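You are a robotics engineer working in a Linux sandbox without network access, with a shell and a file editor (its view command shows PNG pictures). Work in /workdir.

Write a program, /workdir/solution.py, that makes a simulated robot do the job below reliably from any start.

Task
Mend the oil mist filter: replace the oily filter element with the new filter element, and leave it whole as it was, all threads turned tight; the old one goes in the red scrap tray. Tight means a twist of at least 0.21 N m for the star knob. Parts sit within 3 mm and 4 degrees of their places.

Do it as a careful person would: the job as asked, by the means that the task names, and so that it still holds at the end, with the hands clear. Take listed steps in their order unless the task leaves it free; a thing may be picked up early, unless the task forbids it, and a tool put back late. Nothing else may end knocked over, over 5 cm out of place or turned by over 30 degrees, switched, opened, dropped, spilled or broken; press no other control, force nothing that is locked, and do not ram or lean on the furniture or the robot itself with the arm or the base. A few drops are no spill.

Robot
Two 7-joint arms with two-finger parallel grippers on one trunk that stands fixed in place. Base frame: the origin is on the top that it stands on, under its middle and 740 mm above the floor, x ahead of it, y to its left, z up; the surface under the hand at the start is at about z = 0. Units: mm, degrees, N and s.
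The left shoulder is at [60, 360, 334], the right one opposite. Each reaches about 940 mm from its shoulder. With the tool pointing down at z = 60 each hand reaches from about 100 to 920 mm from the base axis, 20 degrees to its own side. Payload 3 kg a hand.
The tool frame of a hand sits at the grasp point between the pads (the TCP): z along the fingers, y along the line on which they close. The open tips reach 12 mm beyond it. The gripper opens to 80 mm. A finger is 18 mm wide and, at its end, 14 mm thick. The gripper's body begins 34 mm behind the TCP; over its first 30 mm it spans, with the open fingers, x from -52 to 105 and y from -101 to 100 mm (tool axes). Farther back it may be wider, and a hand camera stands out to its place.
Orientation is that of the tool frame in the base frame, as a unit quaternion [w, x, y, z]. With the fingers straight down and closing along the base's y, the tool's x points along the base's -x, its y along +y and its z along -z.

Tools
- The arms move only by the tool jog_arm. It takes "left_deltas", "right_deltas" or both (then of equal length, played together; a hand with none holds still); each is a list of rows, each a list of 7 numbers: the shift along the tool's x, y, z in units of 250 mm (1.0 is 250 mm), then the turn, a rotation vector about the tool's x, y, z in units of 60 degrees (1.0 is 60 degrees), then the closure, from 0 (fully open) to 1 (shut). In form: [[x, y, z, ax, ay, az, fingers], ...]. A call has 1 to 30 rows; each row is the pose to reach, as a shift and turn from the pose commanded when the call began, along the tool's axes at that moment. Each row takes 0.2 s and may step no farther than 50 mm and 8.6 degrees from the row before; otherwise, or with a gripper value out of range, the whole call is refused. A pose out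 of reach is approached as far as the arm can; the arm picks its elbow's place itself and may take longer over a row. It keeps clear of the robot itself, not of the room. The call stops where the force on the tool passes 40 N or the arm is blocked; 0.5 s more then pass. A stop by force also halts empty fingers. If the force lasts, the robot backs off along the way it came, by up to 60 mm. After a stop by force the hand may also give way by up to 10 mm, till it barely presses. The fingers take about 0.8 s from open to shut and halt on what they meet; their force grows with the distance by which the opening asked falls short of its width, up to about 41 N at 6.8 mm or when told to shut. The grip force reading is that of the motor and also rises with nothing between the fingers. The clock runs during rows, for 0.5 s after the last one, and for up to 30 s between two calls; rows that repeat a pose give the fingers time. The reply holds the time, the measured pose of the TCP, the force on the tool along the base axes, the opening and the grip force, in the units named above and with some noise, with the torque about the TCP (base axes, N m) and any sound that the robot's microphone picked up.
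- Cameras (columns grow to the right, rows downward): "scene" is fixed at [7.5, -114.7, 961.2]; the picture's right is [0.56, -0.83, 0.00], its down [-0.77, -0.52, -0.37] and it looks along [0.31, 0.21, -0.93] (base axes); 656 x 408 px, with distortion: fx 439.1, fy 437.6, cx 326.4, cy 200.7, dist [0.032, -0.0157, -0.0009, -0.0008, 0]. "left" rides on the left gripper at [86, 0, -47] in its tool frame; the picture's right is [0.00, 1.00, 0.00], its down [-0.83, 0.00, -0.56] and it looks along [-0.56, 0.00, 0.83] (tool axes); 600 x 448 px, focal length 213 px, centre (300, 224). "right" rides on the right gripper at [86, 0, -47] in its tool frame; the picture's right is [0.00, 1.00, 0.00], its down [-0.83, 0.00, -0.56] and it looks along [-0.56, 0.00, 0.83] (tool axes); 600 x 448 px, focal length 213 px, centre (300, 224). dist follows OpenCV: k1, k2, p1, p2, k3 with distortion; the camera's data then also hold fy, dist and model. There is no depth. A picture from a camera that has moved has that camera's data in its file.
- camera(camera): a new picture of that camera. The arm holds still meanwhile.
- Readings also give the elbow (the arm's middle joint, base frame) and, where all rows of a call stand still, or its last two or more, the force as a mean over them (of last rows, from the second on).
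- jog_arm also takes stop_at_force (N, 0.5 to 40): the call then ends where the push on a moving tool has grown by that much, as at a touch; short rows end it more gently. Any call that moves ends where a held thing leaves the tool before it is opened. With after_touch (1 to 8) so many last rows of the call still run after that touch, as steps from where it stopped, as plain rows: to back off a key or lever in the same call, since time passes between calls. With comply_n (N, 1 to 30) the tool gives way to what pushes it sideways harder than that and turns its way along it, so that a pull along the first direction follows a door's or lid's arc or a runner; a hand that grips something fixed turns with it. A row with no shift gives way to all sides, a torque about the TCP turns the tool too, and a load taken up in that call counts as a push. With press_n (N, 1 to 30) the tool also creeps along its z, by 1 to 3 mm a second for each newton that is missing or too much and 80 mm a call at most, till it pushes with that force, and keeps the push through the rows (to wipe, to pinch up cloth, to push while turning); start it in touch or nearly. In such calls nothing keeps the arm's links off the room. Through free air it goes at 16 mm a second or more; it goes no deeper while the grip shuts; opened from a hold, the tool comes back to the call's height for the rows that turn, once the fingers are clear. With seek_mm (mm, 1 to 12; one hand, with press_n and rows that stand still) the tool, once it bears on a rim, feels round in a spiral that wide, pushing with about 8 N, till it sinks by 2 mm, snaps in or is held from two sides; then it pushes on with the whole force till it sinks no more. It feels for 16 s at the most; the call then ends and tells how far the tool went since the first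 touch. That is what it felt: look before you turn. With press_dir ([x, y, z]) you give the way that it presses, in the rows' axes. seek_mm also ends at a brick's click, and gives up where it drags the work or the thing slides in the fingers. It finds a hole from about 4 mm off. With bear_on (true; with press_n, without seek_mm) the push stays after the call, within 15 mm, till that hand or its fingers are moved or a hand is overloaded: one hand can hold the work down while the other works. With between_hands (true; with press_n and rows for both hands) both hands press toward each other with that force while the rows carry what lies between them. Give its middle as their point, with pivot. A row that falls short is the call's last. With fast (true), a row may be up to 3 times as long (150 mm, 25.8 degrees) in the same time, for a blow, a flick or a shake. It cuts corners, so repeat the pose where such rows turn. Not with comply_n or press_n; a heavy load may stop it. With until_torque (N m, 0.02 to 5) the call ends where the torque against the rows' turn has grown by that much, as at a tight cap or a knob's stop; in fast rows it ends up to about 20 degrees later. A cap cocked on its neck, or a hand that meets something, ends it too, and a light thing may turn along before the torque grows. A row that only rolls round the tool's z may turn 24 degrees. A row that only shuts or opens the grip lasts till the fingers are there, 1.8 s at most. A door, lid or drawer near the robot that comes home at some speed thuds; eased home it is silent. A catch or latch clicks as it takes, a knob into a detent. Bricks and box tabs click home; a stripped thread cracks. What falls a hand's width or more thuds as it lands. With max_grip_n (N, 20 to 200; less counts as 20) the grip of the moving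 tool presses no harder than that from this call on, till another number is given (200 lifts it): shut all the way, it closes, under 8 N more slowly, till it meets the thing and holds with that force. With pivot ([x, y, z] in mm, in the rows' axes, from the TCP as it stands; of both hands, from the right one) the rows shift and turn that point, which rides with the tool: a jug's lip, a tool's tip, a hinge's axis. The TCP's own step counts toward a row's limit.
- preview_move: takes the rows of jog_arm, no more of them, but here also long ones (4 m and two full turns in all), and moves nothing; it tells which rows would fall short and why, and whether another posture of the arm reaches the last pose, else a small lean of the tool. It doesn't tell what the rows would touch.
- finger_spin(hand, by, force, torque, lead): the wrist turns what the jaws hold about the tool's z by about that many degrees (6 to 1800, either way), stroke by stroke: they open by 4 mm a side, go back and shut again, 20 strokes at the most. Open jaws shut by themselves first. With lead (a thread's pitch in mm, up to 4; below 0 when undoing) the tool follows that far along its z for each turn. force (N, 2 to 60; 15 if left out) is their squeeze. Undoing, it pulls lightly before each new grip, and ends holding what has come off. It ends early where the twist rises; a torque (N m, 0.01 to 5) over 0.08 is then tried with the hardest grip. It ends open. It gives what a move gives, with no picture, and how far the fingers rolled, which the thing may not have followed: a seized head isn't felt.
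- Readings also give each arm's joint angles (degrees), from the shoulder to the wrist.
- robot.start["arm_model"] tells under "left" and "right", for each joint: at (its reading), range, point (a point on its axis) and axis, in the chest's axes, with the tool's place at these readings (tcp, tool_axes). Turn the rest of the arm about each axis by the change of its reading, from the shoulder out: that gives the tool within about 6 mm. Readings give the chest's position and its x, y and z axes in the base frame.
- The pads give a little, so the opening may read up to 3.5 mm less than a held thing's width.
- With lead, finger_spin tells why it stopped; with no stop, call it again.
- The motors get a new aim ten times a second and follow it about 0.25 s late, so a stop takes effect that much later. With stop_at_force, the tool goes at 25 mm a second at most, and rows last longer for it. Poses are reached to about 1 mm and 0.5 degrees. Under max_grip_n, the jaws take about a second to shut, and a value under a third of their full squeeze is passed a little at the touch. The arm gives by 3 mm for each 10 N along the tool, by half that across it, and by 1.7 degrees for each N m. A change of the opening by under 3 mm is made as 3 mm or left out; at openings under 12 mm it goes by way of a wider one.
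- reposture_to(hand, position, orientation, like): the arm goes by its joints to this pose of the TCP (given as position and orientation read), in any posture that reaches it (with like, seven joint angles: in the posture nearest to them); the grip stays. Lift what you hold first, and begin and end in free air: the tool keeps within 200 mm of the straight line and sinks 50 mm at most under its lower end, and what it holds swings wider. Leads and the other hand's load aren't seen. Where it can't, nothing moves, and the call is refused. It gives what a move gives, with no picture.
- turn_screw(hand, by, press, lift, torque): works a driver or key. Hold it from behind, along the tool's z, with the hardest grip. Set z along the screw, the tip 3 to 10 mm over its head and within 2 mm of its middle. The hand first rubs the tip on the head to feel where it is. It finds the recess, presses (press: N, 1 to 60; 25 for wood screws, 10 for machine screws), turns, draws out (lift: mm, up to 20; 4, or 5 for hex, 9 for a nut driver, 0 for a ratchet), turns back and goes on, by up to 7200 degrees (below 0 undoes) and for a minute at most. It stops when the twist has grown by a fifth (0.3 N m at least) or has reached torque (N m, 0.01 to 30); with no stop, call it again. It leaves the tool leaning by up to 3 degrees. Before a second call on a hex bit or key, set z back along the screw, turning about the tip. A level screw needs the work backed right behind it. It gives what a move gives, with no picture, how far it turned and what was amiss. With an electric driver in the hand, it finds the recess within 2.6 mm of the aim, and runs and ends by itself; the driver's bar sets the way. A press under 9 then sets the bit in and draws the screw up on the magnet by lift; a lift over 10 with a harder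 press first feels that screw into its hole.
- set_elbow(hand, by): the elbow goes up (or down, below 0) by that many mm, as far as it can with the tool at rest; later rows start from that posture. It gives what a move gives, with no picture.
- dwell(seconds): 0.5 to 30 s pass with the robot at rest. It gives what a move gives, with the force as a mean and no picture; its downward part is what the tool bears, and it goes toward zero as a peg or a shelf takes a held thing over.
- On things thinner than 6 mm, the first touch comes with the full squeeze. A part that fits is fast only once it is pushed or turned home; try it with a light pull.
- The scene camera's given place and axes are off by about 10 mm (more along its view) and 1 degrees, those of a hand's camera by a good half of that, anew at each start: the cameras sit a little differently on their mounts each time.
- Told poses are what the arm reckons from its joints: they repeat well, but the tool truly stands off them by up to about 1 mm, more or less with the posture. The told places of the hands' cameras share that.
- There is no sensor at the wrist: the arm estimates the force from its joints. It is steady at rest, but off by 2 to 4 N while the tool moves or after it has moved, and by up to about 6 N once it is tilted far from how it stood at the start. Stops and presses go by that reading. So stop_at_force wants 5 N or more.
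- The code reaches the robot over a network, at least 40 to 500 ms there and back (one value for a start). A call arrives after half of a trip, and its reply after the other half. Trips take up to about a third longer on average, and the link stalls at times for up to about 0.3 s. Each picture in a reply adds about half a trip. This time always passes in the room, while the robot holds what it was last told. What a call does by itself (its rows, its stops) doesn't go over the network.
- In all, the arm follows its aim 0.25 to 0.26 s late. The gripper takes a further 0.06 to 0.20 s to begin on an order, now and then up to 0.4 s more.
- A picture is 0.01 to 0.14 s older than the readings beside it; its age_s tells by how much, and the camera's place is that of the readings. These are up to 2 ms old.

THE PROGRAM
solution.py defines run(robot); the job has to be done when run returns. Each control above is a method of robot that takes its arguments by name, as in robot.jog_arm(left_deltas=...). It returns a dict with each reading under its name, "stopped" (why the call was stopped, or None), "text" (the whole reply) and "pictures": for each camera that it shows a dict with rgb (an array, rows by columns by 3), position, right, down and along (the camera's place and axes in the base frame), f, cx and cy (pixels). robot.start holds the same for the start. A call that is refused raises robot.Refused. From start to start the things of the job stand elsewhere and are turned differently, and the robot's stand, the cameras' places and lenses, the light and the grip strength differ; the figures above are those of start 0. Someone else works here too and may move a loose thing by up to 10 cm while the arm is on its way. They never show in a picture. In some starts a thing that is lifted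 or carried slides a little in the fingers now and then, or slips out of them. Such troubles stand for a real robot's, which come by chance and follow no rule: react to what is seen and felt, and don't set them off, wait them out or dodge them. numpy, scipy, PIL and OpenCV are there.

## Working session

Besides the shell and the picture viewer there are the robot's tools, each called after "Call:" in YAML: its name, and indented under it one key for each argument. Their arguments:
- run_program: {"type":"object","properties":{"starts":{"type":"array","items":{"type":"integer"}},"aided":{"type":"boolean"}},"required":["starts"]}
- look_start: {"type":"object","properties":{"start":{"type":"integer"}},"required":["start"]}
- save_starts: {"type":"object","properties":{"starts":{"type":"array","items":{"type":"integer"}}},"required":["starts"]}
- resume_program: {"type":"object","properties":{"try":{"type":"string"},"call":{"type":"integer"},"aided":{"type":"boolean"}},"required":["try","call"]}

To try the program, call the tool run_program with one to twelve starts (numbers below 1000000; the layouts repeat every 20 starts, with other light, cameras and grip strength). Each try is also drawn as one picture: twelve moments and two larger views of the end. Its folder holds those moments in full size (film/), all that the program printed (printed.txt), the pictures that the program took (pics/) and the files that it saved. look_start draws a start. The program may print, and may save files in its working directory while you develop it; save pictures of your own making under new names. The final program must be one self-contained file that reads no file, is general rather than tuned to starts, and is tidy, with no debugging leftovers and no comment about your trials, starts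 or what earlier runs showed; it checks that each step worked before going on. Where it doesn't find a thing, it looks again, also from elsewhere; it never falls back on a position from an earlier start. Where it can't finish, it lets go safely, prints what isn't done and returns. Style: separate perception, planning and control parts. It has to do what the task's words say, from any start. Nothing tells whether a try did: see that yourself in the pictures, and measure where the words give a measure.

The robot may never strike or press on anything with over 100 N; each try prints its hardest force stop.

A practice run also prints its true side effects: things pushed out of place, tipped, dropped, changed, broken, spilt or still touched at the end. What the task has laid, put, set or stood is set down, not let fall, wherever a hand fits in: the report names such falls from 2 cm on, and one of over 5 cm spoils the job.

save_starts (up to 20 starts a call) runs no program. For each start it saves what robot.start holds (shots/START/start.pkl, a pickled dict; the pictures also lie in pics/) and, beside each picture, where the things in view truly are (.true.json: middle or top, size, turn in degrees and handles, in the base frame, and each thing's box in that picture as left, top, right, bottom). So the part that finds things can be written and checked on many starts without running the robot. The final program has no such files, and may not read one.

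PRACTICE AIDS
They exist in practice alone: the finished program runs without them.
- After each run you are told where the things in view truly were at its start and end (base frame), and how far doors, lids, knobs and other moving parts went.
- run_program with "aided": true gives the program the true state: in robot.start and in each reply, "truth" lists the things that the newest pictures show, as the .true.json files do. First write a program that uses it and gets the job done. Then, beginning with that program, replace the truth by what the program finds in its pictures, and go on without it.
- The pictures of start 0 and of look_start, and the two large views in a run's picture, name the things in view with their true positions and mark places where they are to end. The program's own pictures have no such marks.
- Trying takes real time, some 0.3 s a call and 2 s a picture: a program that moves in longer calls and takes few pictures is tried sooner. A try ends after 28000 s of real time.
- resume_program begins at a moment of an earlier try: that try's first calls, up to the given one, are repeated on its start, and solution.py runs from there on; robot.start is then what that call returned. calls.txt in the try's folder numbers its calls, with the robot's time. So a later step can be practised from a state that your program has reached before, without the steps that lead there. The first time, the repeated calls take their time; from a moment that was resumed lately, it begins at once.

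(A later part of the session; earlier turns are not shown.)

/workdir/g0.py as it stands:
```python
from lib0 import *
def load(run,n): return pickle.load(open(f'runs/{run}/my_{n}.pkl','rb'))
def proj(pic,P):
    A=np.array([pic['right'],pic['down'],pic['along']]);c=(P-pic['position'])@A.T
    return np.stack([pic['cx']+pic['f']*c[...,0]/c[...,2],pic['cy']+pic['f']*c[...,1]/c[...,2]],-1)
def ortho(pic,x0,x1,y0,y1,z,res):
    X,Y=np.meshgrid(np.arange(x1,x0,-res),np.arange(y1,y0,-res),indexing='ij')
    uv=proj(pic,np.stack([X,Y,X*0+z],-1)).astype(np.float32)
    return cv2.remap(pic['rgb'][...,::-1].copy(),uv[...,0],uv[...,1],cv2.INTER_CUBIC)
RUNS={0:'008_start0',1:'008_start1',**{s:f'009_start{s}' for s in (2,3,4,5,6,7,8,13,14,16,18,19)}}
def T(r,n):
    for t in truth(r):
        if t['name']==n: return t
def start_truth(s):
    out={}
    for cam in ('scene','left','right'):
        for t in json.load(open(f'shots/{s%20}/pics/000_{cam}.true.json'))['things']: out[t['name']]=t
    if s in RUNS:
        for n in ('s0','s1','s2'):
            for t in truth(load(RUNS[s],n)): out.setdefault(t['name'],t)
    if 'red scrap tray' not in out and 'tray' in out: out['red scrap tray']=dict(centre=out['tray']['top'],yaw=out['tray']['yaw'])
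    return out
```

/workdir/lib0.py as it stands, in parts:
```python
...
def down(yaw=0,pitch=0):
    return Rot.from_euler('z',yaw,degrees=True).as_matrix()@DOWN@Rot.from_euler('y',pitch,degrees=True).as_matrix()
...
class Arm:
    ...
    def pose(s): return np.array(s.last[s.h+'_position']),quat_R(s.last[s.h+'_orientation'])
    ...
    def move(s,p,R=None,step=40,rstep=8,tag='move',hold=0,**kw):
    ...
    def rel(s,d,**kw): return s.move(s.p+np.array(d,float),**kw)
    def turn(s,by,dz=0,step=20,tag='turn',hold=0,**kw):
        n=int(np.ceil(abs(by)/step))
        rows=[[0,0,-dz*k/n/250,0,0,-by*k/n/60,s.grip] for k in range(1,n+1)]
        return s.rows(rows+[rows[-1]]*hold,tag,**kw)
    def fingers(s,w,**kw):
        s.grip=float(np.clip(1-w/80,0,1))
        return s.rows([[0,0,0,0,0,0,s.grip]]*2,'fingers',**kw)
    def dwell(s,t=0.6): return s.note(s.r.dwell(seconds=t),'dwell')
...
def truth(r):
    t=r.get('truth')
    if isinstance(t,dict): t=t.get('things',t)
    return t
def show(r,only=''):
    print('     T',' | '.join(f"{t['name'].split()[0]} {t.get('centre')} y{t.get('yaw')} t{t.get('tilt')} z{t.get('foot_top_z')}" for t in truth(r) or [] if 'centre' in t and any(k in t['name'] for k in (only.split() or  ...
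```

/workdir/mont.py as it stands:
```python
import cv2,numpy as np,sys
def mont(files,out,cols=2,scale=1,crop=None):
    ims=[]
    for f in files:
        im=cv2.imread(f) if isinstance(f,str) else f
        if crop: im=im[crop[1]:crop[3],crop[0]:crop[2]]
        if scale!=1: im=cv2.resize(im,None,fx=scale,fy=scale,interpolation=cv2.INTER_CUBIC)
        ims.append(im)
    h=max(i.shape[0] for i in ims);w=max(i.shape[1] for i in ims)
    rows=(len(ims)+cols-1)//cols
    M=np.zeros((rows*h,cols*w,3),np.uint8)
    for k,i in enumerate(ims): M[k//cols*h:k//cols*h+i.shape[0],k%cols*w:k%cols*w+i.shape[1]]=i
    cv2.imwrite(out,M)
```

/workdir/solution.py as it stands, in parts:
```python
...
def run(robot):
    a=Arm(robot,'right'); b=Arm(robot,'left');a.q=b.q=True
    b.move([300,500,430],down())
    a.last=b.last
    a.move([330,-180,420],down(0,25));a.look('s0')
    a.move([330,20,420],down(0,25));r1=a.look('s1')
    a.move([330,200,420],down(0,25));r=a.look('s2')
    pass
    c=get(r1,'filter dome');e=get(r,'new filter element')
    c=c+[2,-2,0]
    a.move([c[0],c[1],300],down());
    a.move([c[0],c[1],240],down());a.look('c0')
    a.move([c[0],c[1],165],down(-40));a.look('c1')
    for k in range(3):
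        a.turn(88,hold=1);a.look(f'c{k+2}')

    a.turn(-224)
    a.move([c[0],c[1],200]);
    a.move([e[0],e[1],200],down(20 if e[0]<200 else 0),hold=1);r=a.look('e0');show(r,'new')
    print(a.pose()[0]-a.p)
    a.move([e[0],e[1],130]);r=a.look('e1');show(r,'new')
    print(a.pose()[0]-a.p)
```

View /workdir/v/a.png

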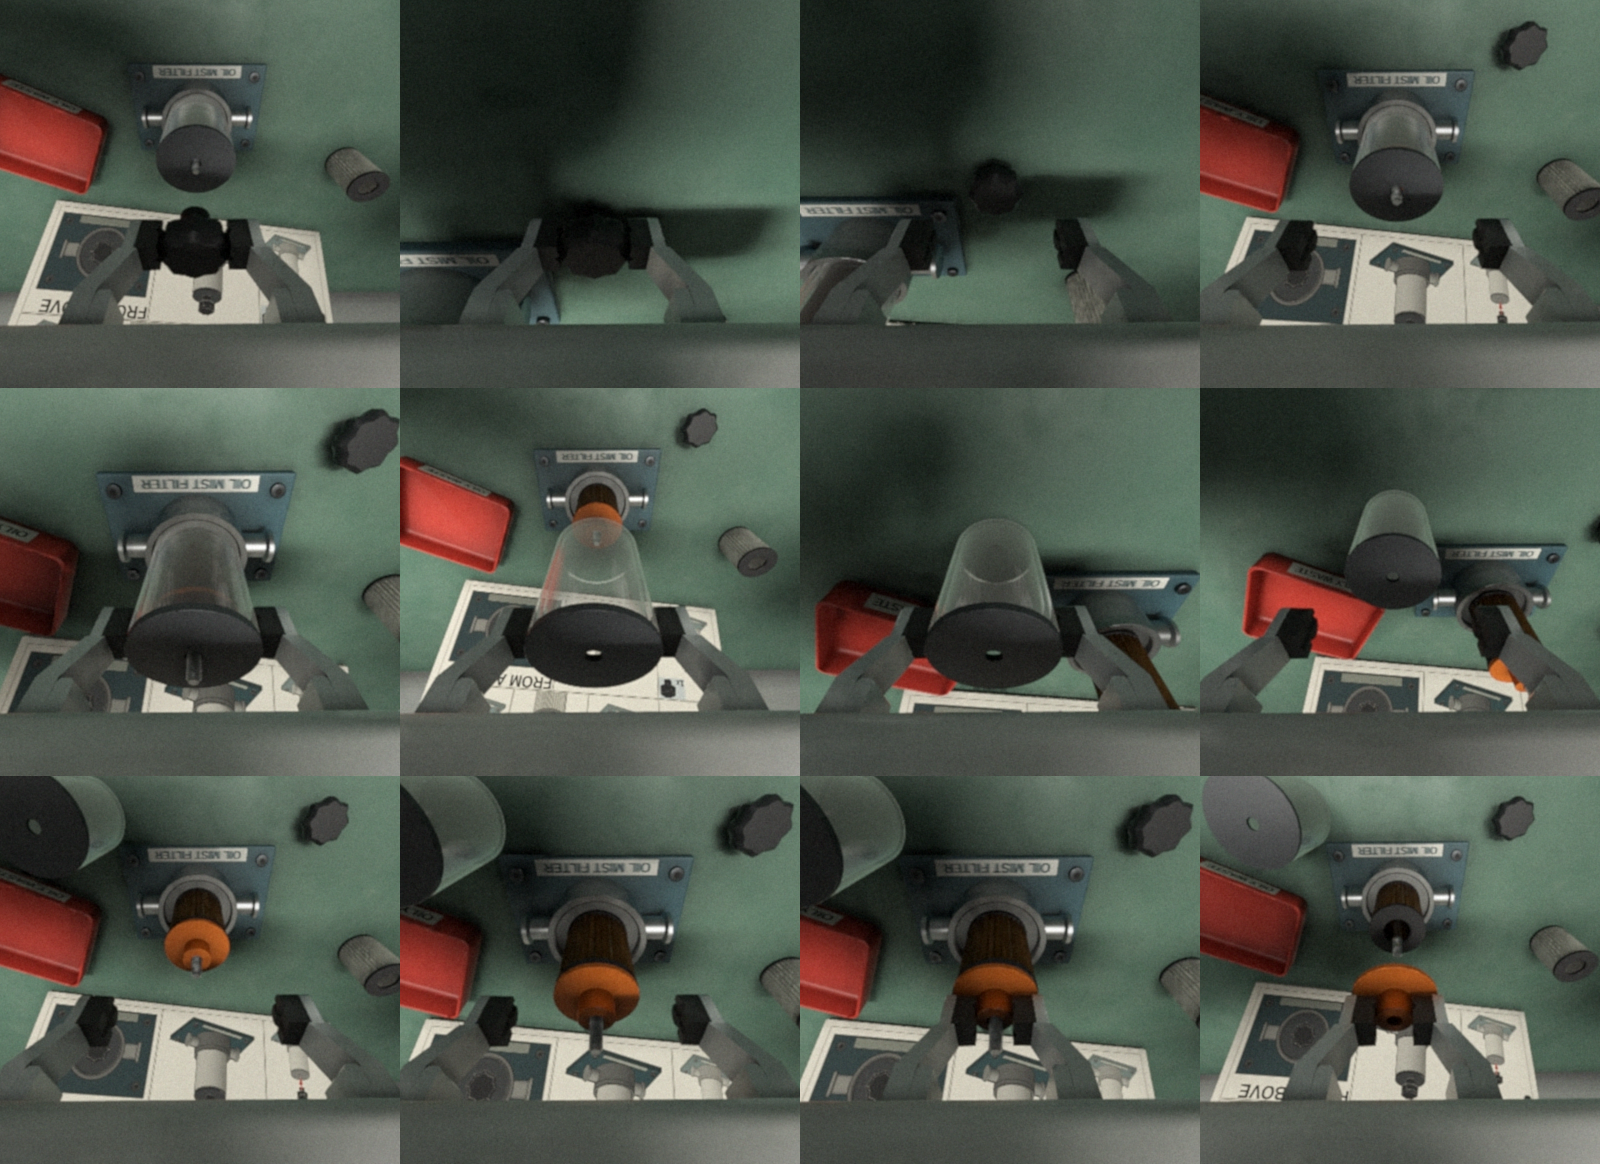

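View /workdir/v/b.png

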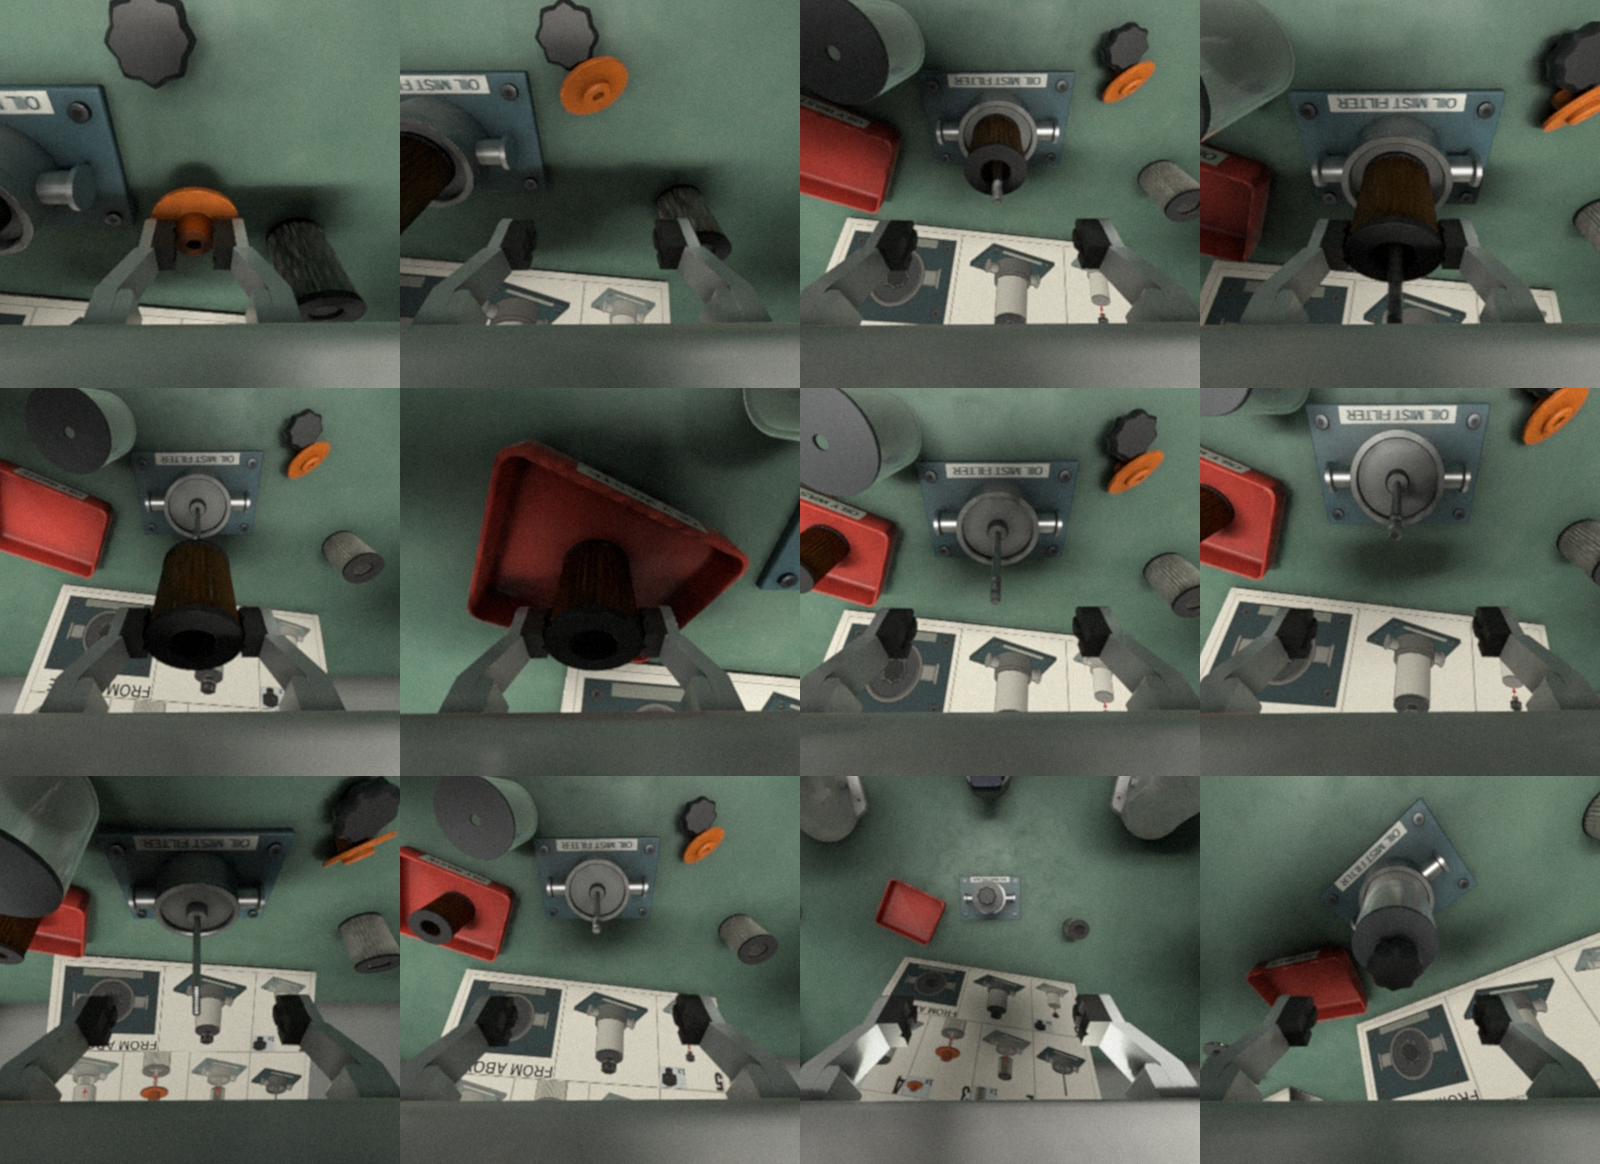

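```bash
cd /workdir
cat > e2.py <<'E'
from scipy import ndimage
GX,GY=np.meshgrid(np.arange(0,700,5.),np.arange(-500,500,5.),indexing='ij')
def local(c,yaw):
    s,k=np.sin(np.radians(yaw)),np.cos(np.radians(yaw));dx,dy=GX-c[0],GY-c[1]
    return dx*k+dy*s,-dx*s+dy*k
H=dict(knob=26,dome=76,disc=20,old=56,new=56);RAD=dict(knob=18,dome=29,disc=22,old=22,new=22)
NAME=dict(knob='star knob',dome='filter dome',disc='pressure disc',old='oily filter element',new='new filter element',tray='red scrap tray',leaf='filter leaflet')
SEAT=dict(knob=109,dome=34,disc=85,old=34,new=34)
GRIP=dict(knob=19,dome=66,disc=21,old=57,new=57)
class W:
    def __init__(s): s.t={};s.parked={}
    def see(s,r):
        for t in truth(r) or []:
            for k,n in NAME.items():
                if t['name']==n and 'centre' in t:
                    if k in s.t and k in('tray','new') and np.linalg.norm(np.subtract(t['centre'],s.t[k]['centre']))>4 and k not in s.busy: print('MOVED',k,s.t[k]['centre'],t['centre'],s.stage)
                    s.t[k]=t
            if t['name']=='tray' and 'top' in t and NAME['tray'] not in [u['name'] for u in truth(r)]: s.t['tray']=dict(centre=t['top'],yaw=t['yaw'])
    busy=();stage=''
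    def heights(s,skip=None):
        h=np.zeros(GX.shape)
        def put(m,z): np.maximum(h,m*z,out=h)
        put(np.hypot(GX,GY)<80,600);put(np.hypot(GX-60,abs(GY)-360)<110,600)
        put((abs(GX-s.c[0])<52)&(abs(GY-s.c[1])<72),40);put(np.hypot(GX-s.c[0],GY-s.c[1])<36,135)
        put(GY<s.c[1]-400,100)
        t=s.t['tray'];put(np.hypot(GX-t['centre'][0],GY-t['centre'][1])<85,65)
        t=s.t['leaf'];u,v=local(t['centre'],t['yaw']+90)
        put((abs(v)<220)&(u>-105),np.clip(30+2*(u+105),0,270))
        for k,p in s.parked.items():
            if k!=skip: put(np.hypot(GX-p[0],GY-p[1])<RAD[k],H[k])
        return h
def clear(h,xy,z,yaws):
    xy=np.atleast_2d(xy);out=np.full((len(xy),len(yaws)),1e3)
    for xs,ys,dz in (((-25,25),(-65,65),-14),((-105,52),(-101,101),34)):
        d=ndimage.distance_transform_edt(h<max(z+dz-8,1))*5
        P=np.array([(x,y) for x in np.linspace(*xs,7) for y in np.linspace(*ys,9)])
        for j,yaw in enumerate(yaws):
            s,k=np.sin(np.radians(yaw)),np.cos(np.radians(yaw))
            Q=xy[:,None]+P@np.array([[k,s],[-s,k]])
            v=ndimage.map_coordinates(d,[Q[...,0]/5,(Q[...,1]+500)/5],order=1,mode='nearest').min(1)
            out[:,j]=np.minimum(out[:,j],v)
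    return out
YAWS=np.arange(-15,196,15.)
def spot(w,k):
    h=w.heights();xy=np.array([(x,y) for x in np.arange(110,520,10.) for y in np.arange(-330,300,10.)])
    d=ndimage.distance_transform_edt(h<1)*5
    free=ndimage.map_coordinates(d,[xy[:,0]/5,(xy[:,1]+500)/5],order=1)-RAD[k]
    ok=(free>25)&(np.hypot(xy[:,0]-60,abs(xy[:,1])-360)>220);xy,free=xy[ok],free[ok]
    c=clear(h,xy,GRIP[k],YAWS)
    sc=np.minimum(c,35)+0.5*np.minimum(free,55)[:,None]-0.04*np.linalg.norm(xy-w.c,axis=1)[:,None]-0.02*abs(YAWS-45)
    i,j=np.unravel_index(sc.argmax(),sc.shape)
    print(k,'spot',xy[i],YAWS[j],round(c[i,j]),round(free[i]),end='; ')
    return xy[i],YAWS[j]
def best_yaw(w,k,p):
    c=clear(w.heights(k),p[:2],GRIP[k],YAWS)[0]
    j=(np.minimum(c,35)-0.02*abs(YAWS-45)).argmax()
    if c[j]<20: print('TIGHT',k,c[j])
    return YAWS[j]
class Job:
    def __init__(s,robot):
        s.a=Arm(robot,'right');s.a.q=True;s.w=W();s.yaw=0;s.held=None;s.ref=None
        s.a.note=lambda r,tag='':(setattr(s.a,'last',r),r['stopped'] and 'limit' in r['stopped'] and print('STOP',s.w.stage,r['stopped'][:90]),r)[-1]
    def look(s,n):
        s.w.stage=n;r=s.a.look(n);s.w.see(r)
        if s.held:
            t=s.w.t[s.held];p,R=s.a.pose();o=R.T@(np.array(t['centre'])-p)
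            if s.ref is not None and (np.linalg.norm(o-s.ref)>1.9 or t['tilt']>1): print('\nSLID',n,s.ref,o,'tilt',t['tilt'],'w',s.a.last['right_width'],[l for l in s.a.last['text'].split('\n') if 'sound' in l or 'hear' in l])
            s.ref=o
            if s.a.last['right_width']<10: raise RuntimeError('lost')
    def go(s,xy,z,yaw,hold=1):
        a=s.a
        if z>a.p[2]: a.move([*a.p[:2],z])
        if abs(yaw-s.yaw)>100: a.turn(yaw-s.yaw);s.yaw=yaw
        r=a.move([*xy[:2],a.p[2]],down(yaw),step=30,hold=0 if z<a.p[2] else hold);s.yaw=yaw
        if r['stopped']: print('GO',r['stopped'])
        if z<a.p[2]: a.move([*xy[:2],z],step=25,hold=hold)
    def lower(s,z,force=7,step=4):
        a=s.a;p,R=a.p.copy(),a.R.copy()
        r=a.move([*p[:2],z],step=step,stop_at_force=force)
        if r['stopped']: a.p[:2]=p[:2];a.R=R
        return a.pose()[0][2]
    def take(s,k,z0):
        a=s.a;w=s.w
        s.look(k+'_hov'+str(z0))
        if z0==0:
            p=np.array(w.t[k]['centre'])
            if np.linalg.norm(p[:2]-a.p[:2])>4:
                print('\nAWAY',k,a.p,p,w.t[k]['tilt']);w.parked[k]=p[:2];s.go(a.p,170,s.yaw);s.go(p,170,best_yaw(w,k,p))
            s.go(p,GRIP[k]+45,s.yaw);s.look(k+'_near')
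            p2=np.array(w.t[k]['centre'])
            if np.linalg.norm(p2-p)>3: print('\nAWAY2',k,p,p2);return s.take(k,z0)
        a.move([*a.p[:2],z0+GRIP[k]],step=10,hold=1);w.busy=(k,)
        a.fingers(0);s.held=k;s.ref=None;w.parked.pop(k,0);s.look(k+'_grip'+str(z0))
    def setdown(s,k,xy,yaw,floor=0):
        a=s.a;s.go(xy,a.p[2],yaw);s.look(k+'_over')
        if k=='old':
            p=np.array(s.w.t['tray']['centre']);s.go(p,a.p[2],yaw)
        a.move([*a.p[:2],floor+GRIP[k]+14],step=20);z=s.lower(floor+GRIP[k]-8)
        s.look(k+'_down');a.fingers(80);s.held=None;a.rel([0,0,50],step=15,hold=1);s.look(k+'_left')
        s.w.parked[k]=a.p[:2].copy()
    def fit(s,k,off=(0,0)):
        a=s.a;s.go(a.p,130+GRIP[k],s.yaw);s.look(k+'_up');s.go(s.w.c+off,130+GRIP[k]+(10 if k=='knob' else 0),45);s.look(k+'_rod')
        z=s.lower(SEAT[k]+GRIP[k]-4)
        print(k,'seat',round(z-GRIP[k]-SEAT[k],1),end='; ')
        s.look(k+'_in')
        if k!='knob':
            a.fingers(80);s.held=None;a.move([*a.p[:2],165],step=15,hold=1);s.look(k+'_on');print(s.w.t[k]['foot_top_z'],end='; ')
    def strip(s,robot):
        a=s.a;w=s.w
        b=Arm(robot,'left');b.q=True;b.move([300,500,430],down())
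        for i,y in enumerate((-180,20,200)):
            a.move([330,y,420],down(0,25),hold=1);s.look(f's{i}')
        w.c=np.array(w.t['dome']['centre'][:2]);w.parked['new']=np.array(w.t['new']['centre'][:2])
        a.move([*w.c,300],down());a.move([*w.c,240],hold=1);s.look('c0')
        s.go(w.c,165,224)
        for i in range(4):
            if i: a.turn(-83,hold=1)
            s.look(f'c{i+1}')
        s.yaw=-25
        a.move([*w.c,109+GRIP['knob']],step=10);w.stage='unscrew'
        for k in range(14):
            a.fingers(0)
            a.turn(240,dz=240/360)
            z0=a.pose()[0][2]
            r=a.rel([0,0,3],step=1.5,hold=1)
            if a.pose()[0][2]-z0>2.2: break
            a.rel([0,0,-3]);a.fingers(50);a.turn(-240)
        print('strokes',k+1,end='; ');s.yaw=215;s.held='knob';s.look('knob_free')
        a.rel([0,0,40],step=10);s.look('knob_lift');s.setdown('knob',*spot(w,'knob'))
        for k in ('dome','disc','old'):
            s.go(a.p,170,s.yaw);s.go(w.c,165,45);s.take(k,SEAT[k])
            a.move([*a.p[:2],135+GRIP[k]],step=10,hold=1);s.look(k+'_lift')
            if k=='old':
                p=np.array(w.t['tray']['centre']);w.t['tray']['centre']=w.t['tray']['centre']
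                h=w.heights();h[np.hypot(GX-p[0],GY-p[1])<85]=0;c=clear(h,p[:2],61,YAWS)[0]
                s.setdown(k,p[:2],YAWS[(np.minimum(c,35)-0.02*abs(YAWS-45)).argmax()],4)
            else: s.setdown(k,*spot(w,k))
    def fetch(s,k):
        a=s.a;w=s.w;p=w.parked[k]
        s.go(a.p,170,s.yaw);s.go(p,170,best_yaw(w,k,p));s.take(k,0)
    def screw(s):
        a=s.a;s.held=None
        a.fingers(50);a.turn(215-s.yaw);s.w.stage='screw'
        for k in range(14):
            a.fingers(0)
            r=a.turn(-240,dz=-240/360,until_torque=0.3)
            if r['stopped']: print('tight',k,a.pose()[0][2].round(1),end='; ');break
            a.fingers(50);a.turn(240)
        a.fingers(80);a.rel([0,0,50],step=10);s.look('end');print(s.w.t['knob']['foot_top_z'])
def run(robot):
    j=Job(robot)
    try:
        j.strip(robot)
        for k in ('new','disc','dome','knob'):
            j.fetch(k);j.fit(k)
        j.screw()
    except RuntimeError as e:
        j.a.dwell(2);j.a.fingers(80);j.a.move([*j.a.p[:2],280]);j.held=None;j.look('lost');show(j.a.look('lost2'))
E
python -c "
from g0 import *
t=start_truth(0)
for k,v in t.items(): print(k,v)
for s in (2,5,7): print(start_truth(s)['filter leaflet'])
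"; cat lib0.py e2.py > solution.py
```

```text
new filter element {'name': 'new filter element', 'centre': [329.0, 192.0, 28.0], 'size': [44.0, 44.0, 56.0], 'yaw': 135.0, 'tilt': 0, 'foot_top_z': [0.0, 56.0], 'box': [496, 14, 566, 60]}
filter dome {'name': 'filter dome', 'centre': [260.0, 0.0, 72.0], 'size': [58.0, 58.0, 76.0], 'yaw': -90.0, 'tilt': 0, 'foot_top_z': [34.0, 110.0]}
star knob {'name': 'star knob', 'centre': [260.0, 0.0, 122.0], 'size': [33.0, 33.0, 26.0], 'yaw': -90.0, 'tilt': 0, 'foot_top_z': [109.0, 135.0]}
oily filter element {'name': 'oily filter element', 'centre': [260.0, 0.0, 62.0], 'size': [44.0, 44.0, 56.0], 'yaw': -90.0, 'tilt': 0, 'foot_top_z': [34.0, 90.0]}
tray {'name': 'tray', 'top': [291.0, -182.0, 4.0], 'size': [124.0, 104.0], 'yaw': -116.0}
filter leaflet {'name': 'filter leaflet', 'centre': [529.0, -18.0, 133.0], 'size': [420.0, 193.0, 265.0], 'yaw': -100.0, 'tilt': 0, 'foot_top_z': [0.0, 265.0], 'box': [218, 95, 548, 303]}
red scrap tray {'name': 'red scrap tray', 'centre': [291.0, -182.0, 14.0], 'size': [130.0, 110.0, 28.0], 'yaw': -116.0, 'tilt': 0, 'foot_top_z': [0.0, 28.0], 'box': [214, 0, 324, 72]}
{'name': 'filter leaflet', 'centre': [617.0, 140.0, 133.0], 'size': [420.0, 193.0, 265.0], 'yaw': -88.0, 'tilt': 0, 'foot_top_z': [0.0, 265.0], 'box': [346, 135, 600, 312]}
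{'name': 'filter leaflet', 'centre': [615.0, -125.0, 133.0], 'size': [420.0, 193.0, 265.0], 'yaw': -93.0, 'tilt': 0, 'foot_top_z': [0.0, 265.0], 'box': [350, 176, 600, 333]}
{'name': 'filter leaflet', 'centre': [610.0, 64.0, 133.0], 'size': [420.0, 193.0, 265.0], 'yaw': -94.0, 'tilt': 0, 'foot_top_z': [0.0, 265.0], 'box': [287, 97, 600, 327]}
```

Call:
run_program:
  starts: [0]
  aided: true

```text
start 0: the program ran to its end; ended at 178 s after 122 calls; force stops 0; side effects: none; picture: runs/010_start0/film.png
truly, at the start (base frame, mm): new filter element middle [329.0, 192.0, 28.0], turned 135.0 degrees; filter dome middle [260.0, 0.0, 72.0], turned -90.0 degrees; star knob middle [260.0, 0.0, 122.0], turned -90.0 degrees; oily filter element middle [260.0, 0.0, 62.0], turned -90.0 degrees; tray top [291.0, -182.0, 4.0], turned -116.0 degrees; filter leaflet middle [529.0, -18.0, 133.0], turned -100.0 degrees; red scrap tray middle [291.0, -182.0, 14.0], turned -116.0 degrees
truly, at the end (base frame, mm): new filter element middle [329.0, 192.0, 28.0], turned 135.0 degrees; pressure disc middle [260.0, 0.0, 95.0], turned -90.0 degrees; filter dome middle [131.0, -117.0, 38.0], turned 15.0 degrees; star knob middle [170.0, 150.0, 13.0], turned 54.0 degrees; oily filter element middle [260.0, 0.0, 62.0], turned -90.0 degrees; tray top [291.0, -182.0, 4.0], turned -116.0 degrees; filter leaflet middle [529.0, -18.0, 133.0], turned -100.0 degrees; red scrap tray middle [291.0, -182.0, 14.0], turned -116.0 degrees
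MOVED tray [291.0, -182.0, 4.0] [291.0, -182.0, 14.0] c0
strokes 10; knob spot [170. 150.] 120.0 36 71; dome spot [ 130. -120.] 150.0 33 60;      T new [329.0, 192.0, 28.0] y135.0 t0 z[0.0, 56.0] | pressure [260.0, 0.0, 95.0] y-90.0 t0 z[85.0, 105.0] | filter [131.0, -117.0, 38.0] y15.0 t0 z[0.0, 76.0] | star [170.0, 150.0, 13.0] y54.0 t0 z[0.0, 26.0] | oily [260.0, 0.0, 62.0] y-90.0 t0 z[34.0, 90.0]
```

```bash
cd /workdir && ls runs/010_start0 | grep png | tr '\n' ' '; python -c "
from g0 import *
from mont import *
for n in ['disc_hov85','disc_grip85']:
    r=load('010_start0',n);print(r['arm']['text'][:900])
mont([f'runs/010_start0/my_{n}.png' for n in ['dome_down','dome_left','disc_hov85','disc_grip85']],'v/a.png',4,1,crop=(100,60,500,448))
"
```

```text
film.png my_c0.png my_c1.png my_c2.png my_c3.png my_c4.png my_disc_grip85.png my_disc_hov85.png my_dome_down.png my_dome_grip34.png my_dome_hov34.png my_dome_left.png my_dome_lift.png my_dome_over.png my_knob_down.png my_knob_free.png my_knob_left.png my_knob_lift.png my_knob_over.png my_lost.png my_lost2.png my_s0.png my_s1.png my_s2.png time_s: 168.2
left_position: [299.8, 499.9, 430.1]
left_orientation: [0.0, 0.001, 1.0, -0.001]
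left_ft_force: [-0.8, -0.6, 0.0]
left_moment: [0.05, 0.11, 0.14]
left_width: 79.9
left_finger_force: 0.2
left_joint angles: [0.8, -57.0, -20.6, 147.2, -17.1, 88.2, -10.3]
left_elbow: [-163.1, 392.2, 571.1]
right_position: [261.2, 4.5, 266.8]
right_orientation: [-0.004, -0.384, 0.923, -0.004]
right_ft_force: [-0.4, 0.4, 0.7]
right_moment: [-0.16, 0.01, 0.02]
right_width: 79.7
right_finger_force: 0.2
right_joint angles: [-18.6, -62.5, 70.7, 142.5, 57.9, 79.5, -27.7]
right_elbow: [-169.0, -200.9, 504.0]
right joints allow a turn about the tool's z of: [50.0, -210.0]
chest position: [0.0, 0.0, 334.1]
chest axes: [[1.0, 0.0, 0.0], [0.0, 1.0, 0.0], [0.0, 0.0, 1.0]]
time_s: 171.8
left_position: [299.8, 499.9, 430.1]
left_orientation: [0.0, 0.001, 1.0, -0.001]
left_ft_force: [-0.8, -0.5, 0.1]
left_mean force: [-0.79, -0.51, 0.01]
left_moment: [0.04, 0.1, 0.14]
left_width: 79.9
left_finger_force: 0.1
left_joint angles: [0.8, -57.0, -20.6, 147.2, -17.1, 88.2, -10.3]
left_elbow: [-163.1, 392.2, 571.1]
right_position: [261.1, 3.9, 207.9]
right_orientation: [-0.004, -0.384, 0.923, -0.004]
right_ft_force: [1.6, 0.0, -0.5]
right_mean force: [1.67, -0.01, -0.43]
right_moment: [0.15, 0.31, -0.01]
right_width: 0.0
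right_finger_force: 31.1
right_joint angles: [-20.3, -61.5, 79.4, 145.5, 64.4, 72.8, -29.4]
right_elbow: [-166.0, -190.1, 498.0]
right joints allow a turn about the tool's z of: [30.0, -210.0]
chest position: [0.0, 0.0, 334.1]
chest axes: [[1.0, 0.0, 0.0], [0.0, 1.0, 0.0], [0.0, 0.0, 1.0]]
```

View /workdir/v/a.png

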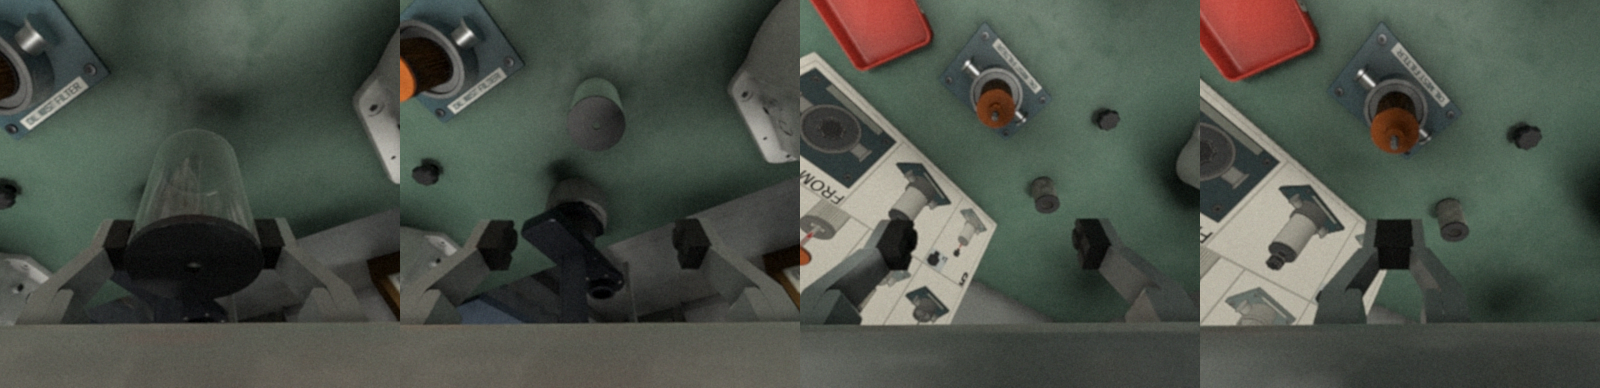

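```bash
cd /workdir && python -c "
from g0 import *
for n in ['knob_over','knob_down','knob_left','dome_hov34','dome_lift','dome_over','dome_down','dome_left','disc_hov85']:
    r=load('010_start0',n)['arm'];print(n,r['right_position'],r['right_joint angles'],r['right_elbow'],r['stopped'],[l for l in r['text'].split('\n') if not l.startswith(('left','right_','chest','time_s'))])
"; tail -32 runs/010_start0/calls.txt | cut -c1-200
```

```text
knob_over [169.8, 150.1, 178.4] [41.5, 10.8, 36.1, 132.6, -9.6, 39.0, -35.4] [121.0, -241.0, 632.1] None ["right joints allow a turn about the tool's z of: [160.0, -200.0]"]
knob_down [169.9, 150.0, 19.3] [52.7, 33.5, 21.1, 129.1, -30.9, 22.1, -20.3] [180.9, -152.0, 555.1] stopped in row 6 (right hand): the force on the tool changed by as much as was asked; the commanded pose now lies on the row's line, as far along as the tool got ["right joints allow a turn about the tool's z of: [190.0, -210.0]", "stopped in row 6 (right hand): the force on the tool changed by as much as was asked; the commanded pose now lies on the row's line, as far along as the tool got"]
knob_left [169.9, 150.1, 68.8] [48.6, 26.4, 26.6, 131.4, -25.8, 27.1, -24.0] [169.0, -181.0, 583.8] None ["right joints allow a turn about the tool's z of: [190.0, -210.0]"]
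dome_hov34 [260.2, -0.5, 165.3] [32.5, -6.1, 29.2, 153.8, 5.8, 31.7, 11.7] [69.8, -306.0, 656.1] None ["right joints allow a turn about the tool's z of: [110.0, -220.0]"]
dome_lift [259.7, -0.4, 200.6] [33.2, -12.1, 28.8, 152.7, 9.5, 38.4, 9.1] [42.0, -324.0, 658.0] None ["right joints allow a turn about the tool's z of: [140.0, -220.0]"]
dome_over [130.4, -119.8, 200.7] [20.6, -85.3, 67.6, 173.7, 67.3, 87.8, -123.5] [-259.1, -398.0, 391.0] None ["right joints allow a turn about the tool's z of: [240.0, -80.0]"]
dome_down [131.3, -116.3, 161.4] [17.0, -98.7, 82.6, 174.0, 83.5, 99.7, -126.9] [-264.0, -373.0, 296.9] None ['right hand out of reach, approached as far as the arm can: row 5 (row 5: joint 2, 4 at its end (1 is at the shoulder); short by 5.0 mm and 0.0 degrees)', "right joints allow a turn about the tool's z of: [240.0, -80.0]"]
dome_left [131.4, -116.2, 211.3] [18.3, -86.5, 66.2, 171.9, 65.5, 90.0, -124.2] [-261.0, -386.8, 386.9] None ["right joints allow a turn about the tool's z of: [240.0, -90.0]"]
disc_hov85 [261.2, 4.5, 266.8] [-18.6, -62.5, 70.7, 142.5, 57.9, 79.5, -27.7] [-169.0, -200.9, 504.0] None ["right joints allow a turn about the tool's z of: [50.0, -210.0]"]
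91 140.7 s jog_arm
92 143.4 s jog_arm
93 144.4 s jog_arm
94 144.5 s camera
95 146.7 s jog_arm
96 148.5 s jog_arm
97 148.6 s camera
98 151.6 s jog_arm
99 151.6 s camera
100 153.6 s jog_arm
101 156.2 s jog_arm
102 156.2 s camera
103 157.2 s jog_arm
104 158.8 s jog_arm
105 158.8 s camera
106 160.2 s jog_arm
107 161.8 s jog_arm
108 161.8 s camera
109 162.8 s jog_arm
110 163.7 s jog_arm
111 165.5 s jog_arm
112 167.2 s jog_arm
113 168.2 s jog_arm
114 168.2 s camera
115 170.2 s jog_arm
116 171.8 s jog_arm
117 171.8 s camera
118 174.4 s dwell
119 176.2 s jog_arm
120 177.7 s jog_arm
121 177.8 s camera
122 177.9 s camera
```

View /workdir/runs/010_start0/film.png

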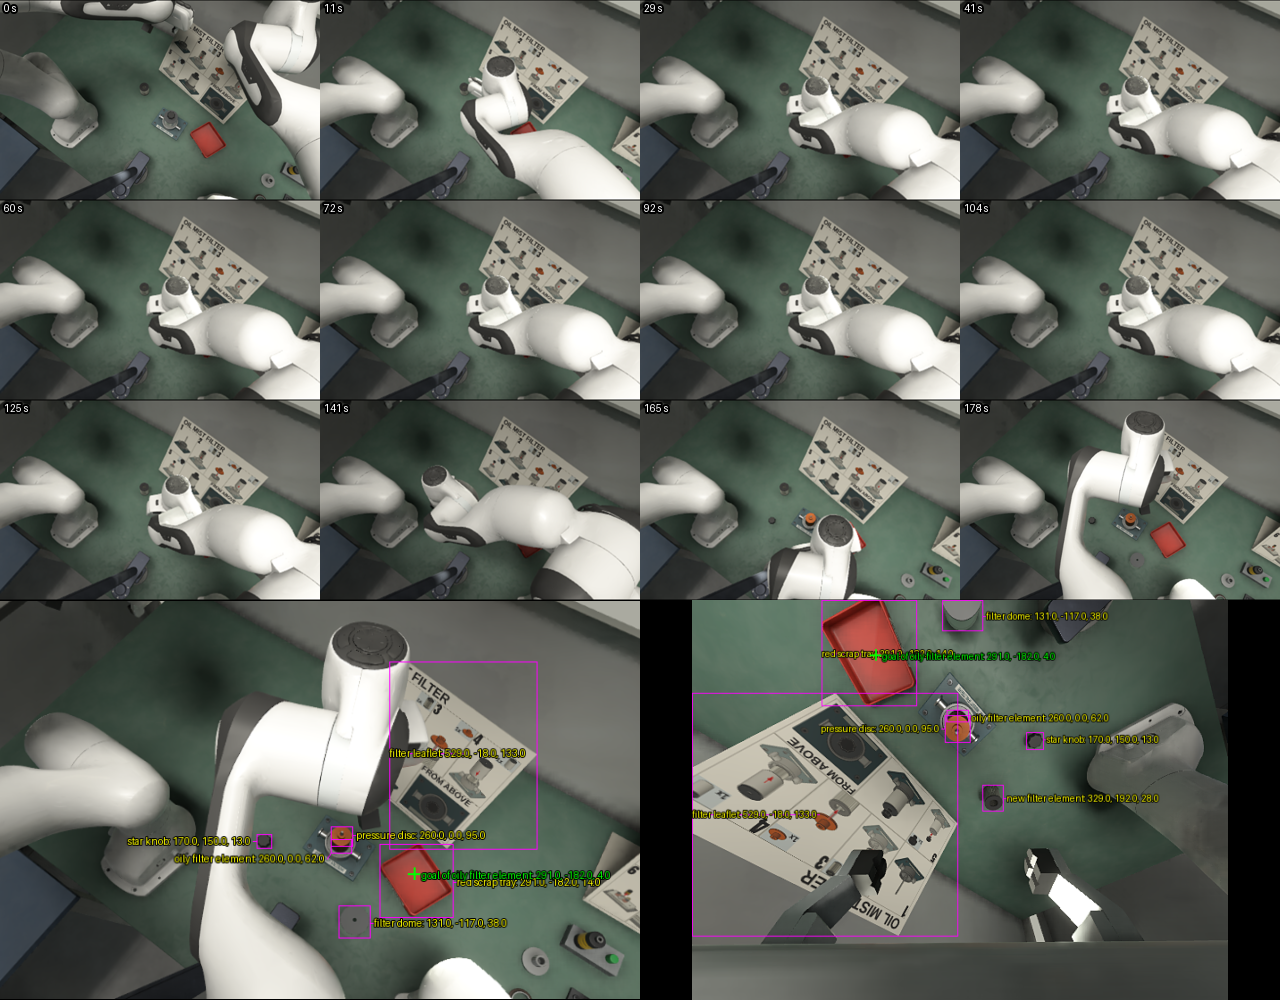

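```bash
cd /workdir && python -c "
from g0 import *
for s in range(20):
    t=start_truth(s);o=[s]
    for n in ('filter dome','new filter element','red scrap tray','filter leaflet'):
        if n in t:
            c=np.array(t[n]['centre'][:2]);o+=[n.split()[0],c.astype(int),'R%d L%d'%(np.linalg.norm(c-[60,-360]),np.linalg.norm(c-[60,360])) if 'leaf' not in n else '', 'y%d'%t[n]['yaw'] if n[0]=='r' or 'leaf' in n else '']
    print(*o)
st=pickle.load(open('shots/0/start.pkl','rb'))
print(st['arm_model'])
"
```

```text
0 filter [260   0] R411 L411  new [329 192] R614 L317  red [ 291 -182] R291 L589 y-116 filter [529 -18]  y-100
1 filter [ 260 -100] R328 L501  new [197 122] R501 L274  red [ 254 -282] R209 L670 y-95 filter [514  33]  y-103
2 filter [310  50] R480 L398  new [405 126] R596 L416  red [ 385 -138] R393 L594 y-68 filter [617 140]  y-88
3 filter [260   0] R411 L411  new [307 195] R607 L297  red [ 296 -231] R268 L636 y-109 filter [535  60]  y-99
4 filter [310   0] R438 L438  new [281 253] R651 L245  red [ 289 -189] R285 L594 y-127 filter [607 -47]  y-92
5 filter [ 310 -100] R360 L523  new [ 171 -122] R262 L494  red [ 252 -298] R201 L685 y-80 filter [ 615 -125]  y-93
6 filter [260 100] R501 L328  new [164 195] R564 L195  red [149 -49] R323 L418 y-62 filter [524  59]  y-96
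7 filter [310  50] R480 L398  new [421 133] R611 L426  red [ 306 -141] R329 L558 y-106 filter [610  64]  y-94
8 filter [260 -50] R368 L456  new [352  80] R528 L404  red [ 240 -254] R208 L639 y-106 filter [543 -97]  y-77
9 filter [310 100] R523 L360  new [178 112] R486 L274  red [225 -61] R341 L452 y-96 filter [581  79]  y-103
10 filter [310  50] R480 L398  new [311 206] R619 L294  red [ 273 -182] R277 L582 y-71 filter [524 159]  y-93
11 filter [310  50] R480 L398  red [ 354 -164] R353 L600 y-116 filter [604 108]  y-87
12 filter [310   0] R438 L438  new [279 225] R624 L257  filter [581 -80]  y-103
13 filter [260 100] R501 L328  new [152 116] R484 L260  red [ 272 -139] R306 L542 y-85 filter [483 -38]  y-93
14 filter [260 -50] R368 L456  new [130  67] R432 L301  red [ 196 -245] R178 L620 y-81 filter [453 -45]  y-93
15 filter [310 100] R523 L360  new [342 266] R686 L297  filter [536 -12]  y-72
16 filter [310 -50] R398 L480  new [452 185] R671 L429  red [ 220 -186] R236 L568 y-58 filter [ 525 -117]  y-77
17 filter [310  50] R480 L398  new [240 143] R534 L281  red [ 230 -125] R290 L513 y-92 filter [551 -83]  y-93
18 filter [210 -50] R344 L436  new [230  82] R473 L325  red [  72 -161] R199 L521 y-89 filter [473  18]  y-81
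19 filter [310  50] R480 L398  new [220 158] R542 L257  red [181 -93] R293 L468 y-68 filter [552 153]  y-71
{'left': {'at': [17.7, -21.75, 6.81, 134.5, 2.8, 67.15, 22.93], 'range': [[-164.0, 164.0], [-99.0, 99.0], [-164.0, 164.0], [6.0, 174.0], [-164.0, 164.0], [-33.0, 179.0], [-209.0, 119.0]], 'point': [[60.0, 360.0, 0.0], [60.0, 360.0, 0.0], [-51.6, 395.6, 293.5], [17.9, 363.1, 323.9], [371.7, 209.0, 250.6], [371.7, 209.0, 250.6], [452.6, 174.6, 143.6]], 'axis': [[0.0, 0.0, -1.0], [0.304, 0.9527, 0.0], [0.3531, -0.1127, -0.9288], [0.4068, 0.9125, 0.044], [-0.8484, 0.3595, 0.3885], [0.3897, 0.9209, -0.0011], [0.0007, 0.0009, 1.0]], 'slides': [False, False, False, False, False, False, False], 'tcp': [452.6, 174.5, 43.6], 'tool_axes': [[-1.0, 0.0001, 0.0007], [0.0001, 1.0, -0.0009], [-0.0007, -0.0009, -1.0]]}, 'right': {'at': [17.91, -17.84, 9.24, 130.99, 3.08, 66.67, 25.5], 'range': [[-164.0, 164.0], [-99.0, 99.0], [-164.0, 164.0], [6.0, 174.0], [-164.0, 164.0], [-33.0, 179.0], [-209.0, 119.0]], 'point': [[60.0, -360.0, 0.0], [60.0, -360.0, 0.0], [-32.1, -389.8, 300.8], [37.6, -353.3, 325.8], [383.4, -183.5, 249.3], [383.4, -183.5, 249.3], [462.8, -145.6, 142.3]], 'axis': [[0.0, 0.0, 1.0], [-0.3075, 0.9516, 0.0], [-0.2915, -0.0942, 0.9519], [-0.449, 0.8922, -0.0492], [0.8288, 0.3952, -0.3962], [-0.4304, 0.9026, 0.0001], [-0.0001, 0.0, -1.0]], 'slides': [False, False, False, False, False, False, False], 'tcp': [462.8, -145.6, 42.3], 'tool_axes': [[-1.0, 0.0001, 0.0001], [0.0001, 1.0, 0.0], [-0.0001, 0.0, -1.0]]}}
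```

```bash
cd /workdir
cat > e3.py <<'E'
def run(robot):
    a=Arm(robot,'right'); b=Arm(robot,'left');a.q=True
    a.move([300,-500,430],down());b.last=a.last
    def J(): print('   J',b.last['left_joint angles'],b.last['left_elbow'])
    b.move([210,-50,200],down(-45));J()
    rows=[[*(b.R.T@np.array([-138,-111,0])/250),0,0,0,0]]
    r=robot.preview_move(left_deltas=[[float(x) for x in r] for r in rows]);print({k:v for k,v in r.items()})
    b.move([210,-50,200],down(-140));J()
    b.move([105,-165,200],down(-140),step=15);J();b.look('a','scene')
    b.move([105,-165,70],step=15);J();b.look('b','scene');b.look('b2')
    b.move([105,-165,200],step=15);J()
    b.move([72,-161,200],step=15);J()
    b.move([72,-161,70],step=15);J();b.look('c','scene')
    b.move([72,-161,200],step=15);J()
    b.move([210,-50,200],down(-45));J()
E
cat lib0.py e3.py > solution.py
```

```text
(no output)
```

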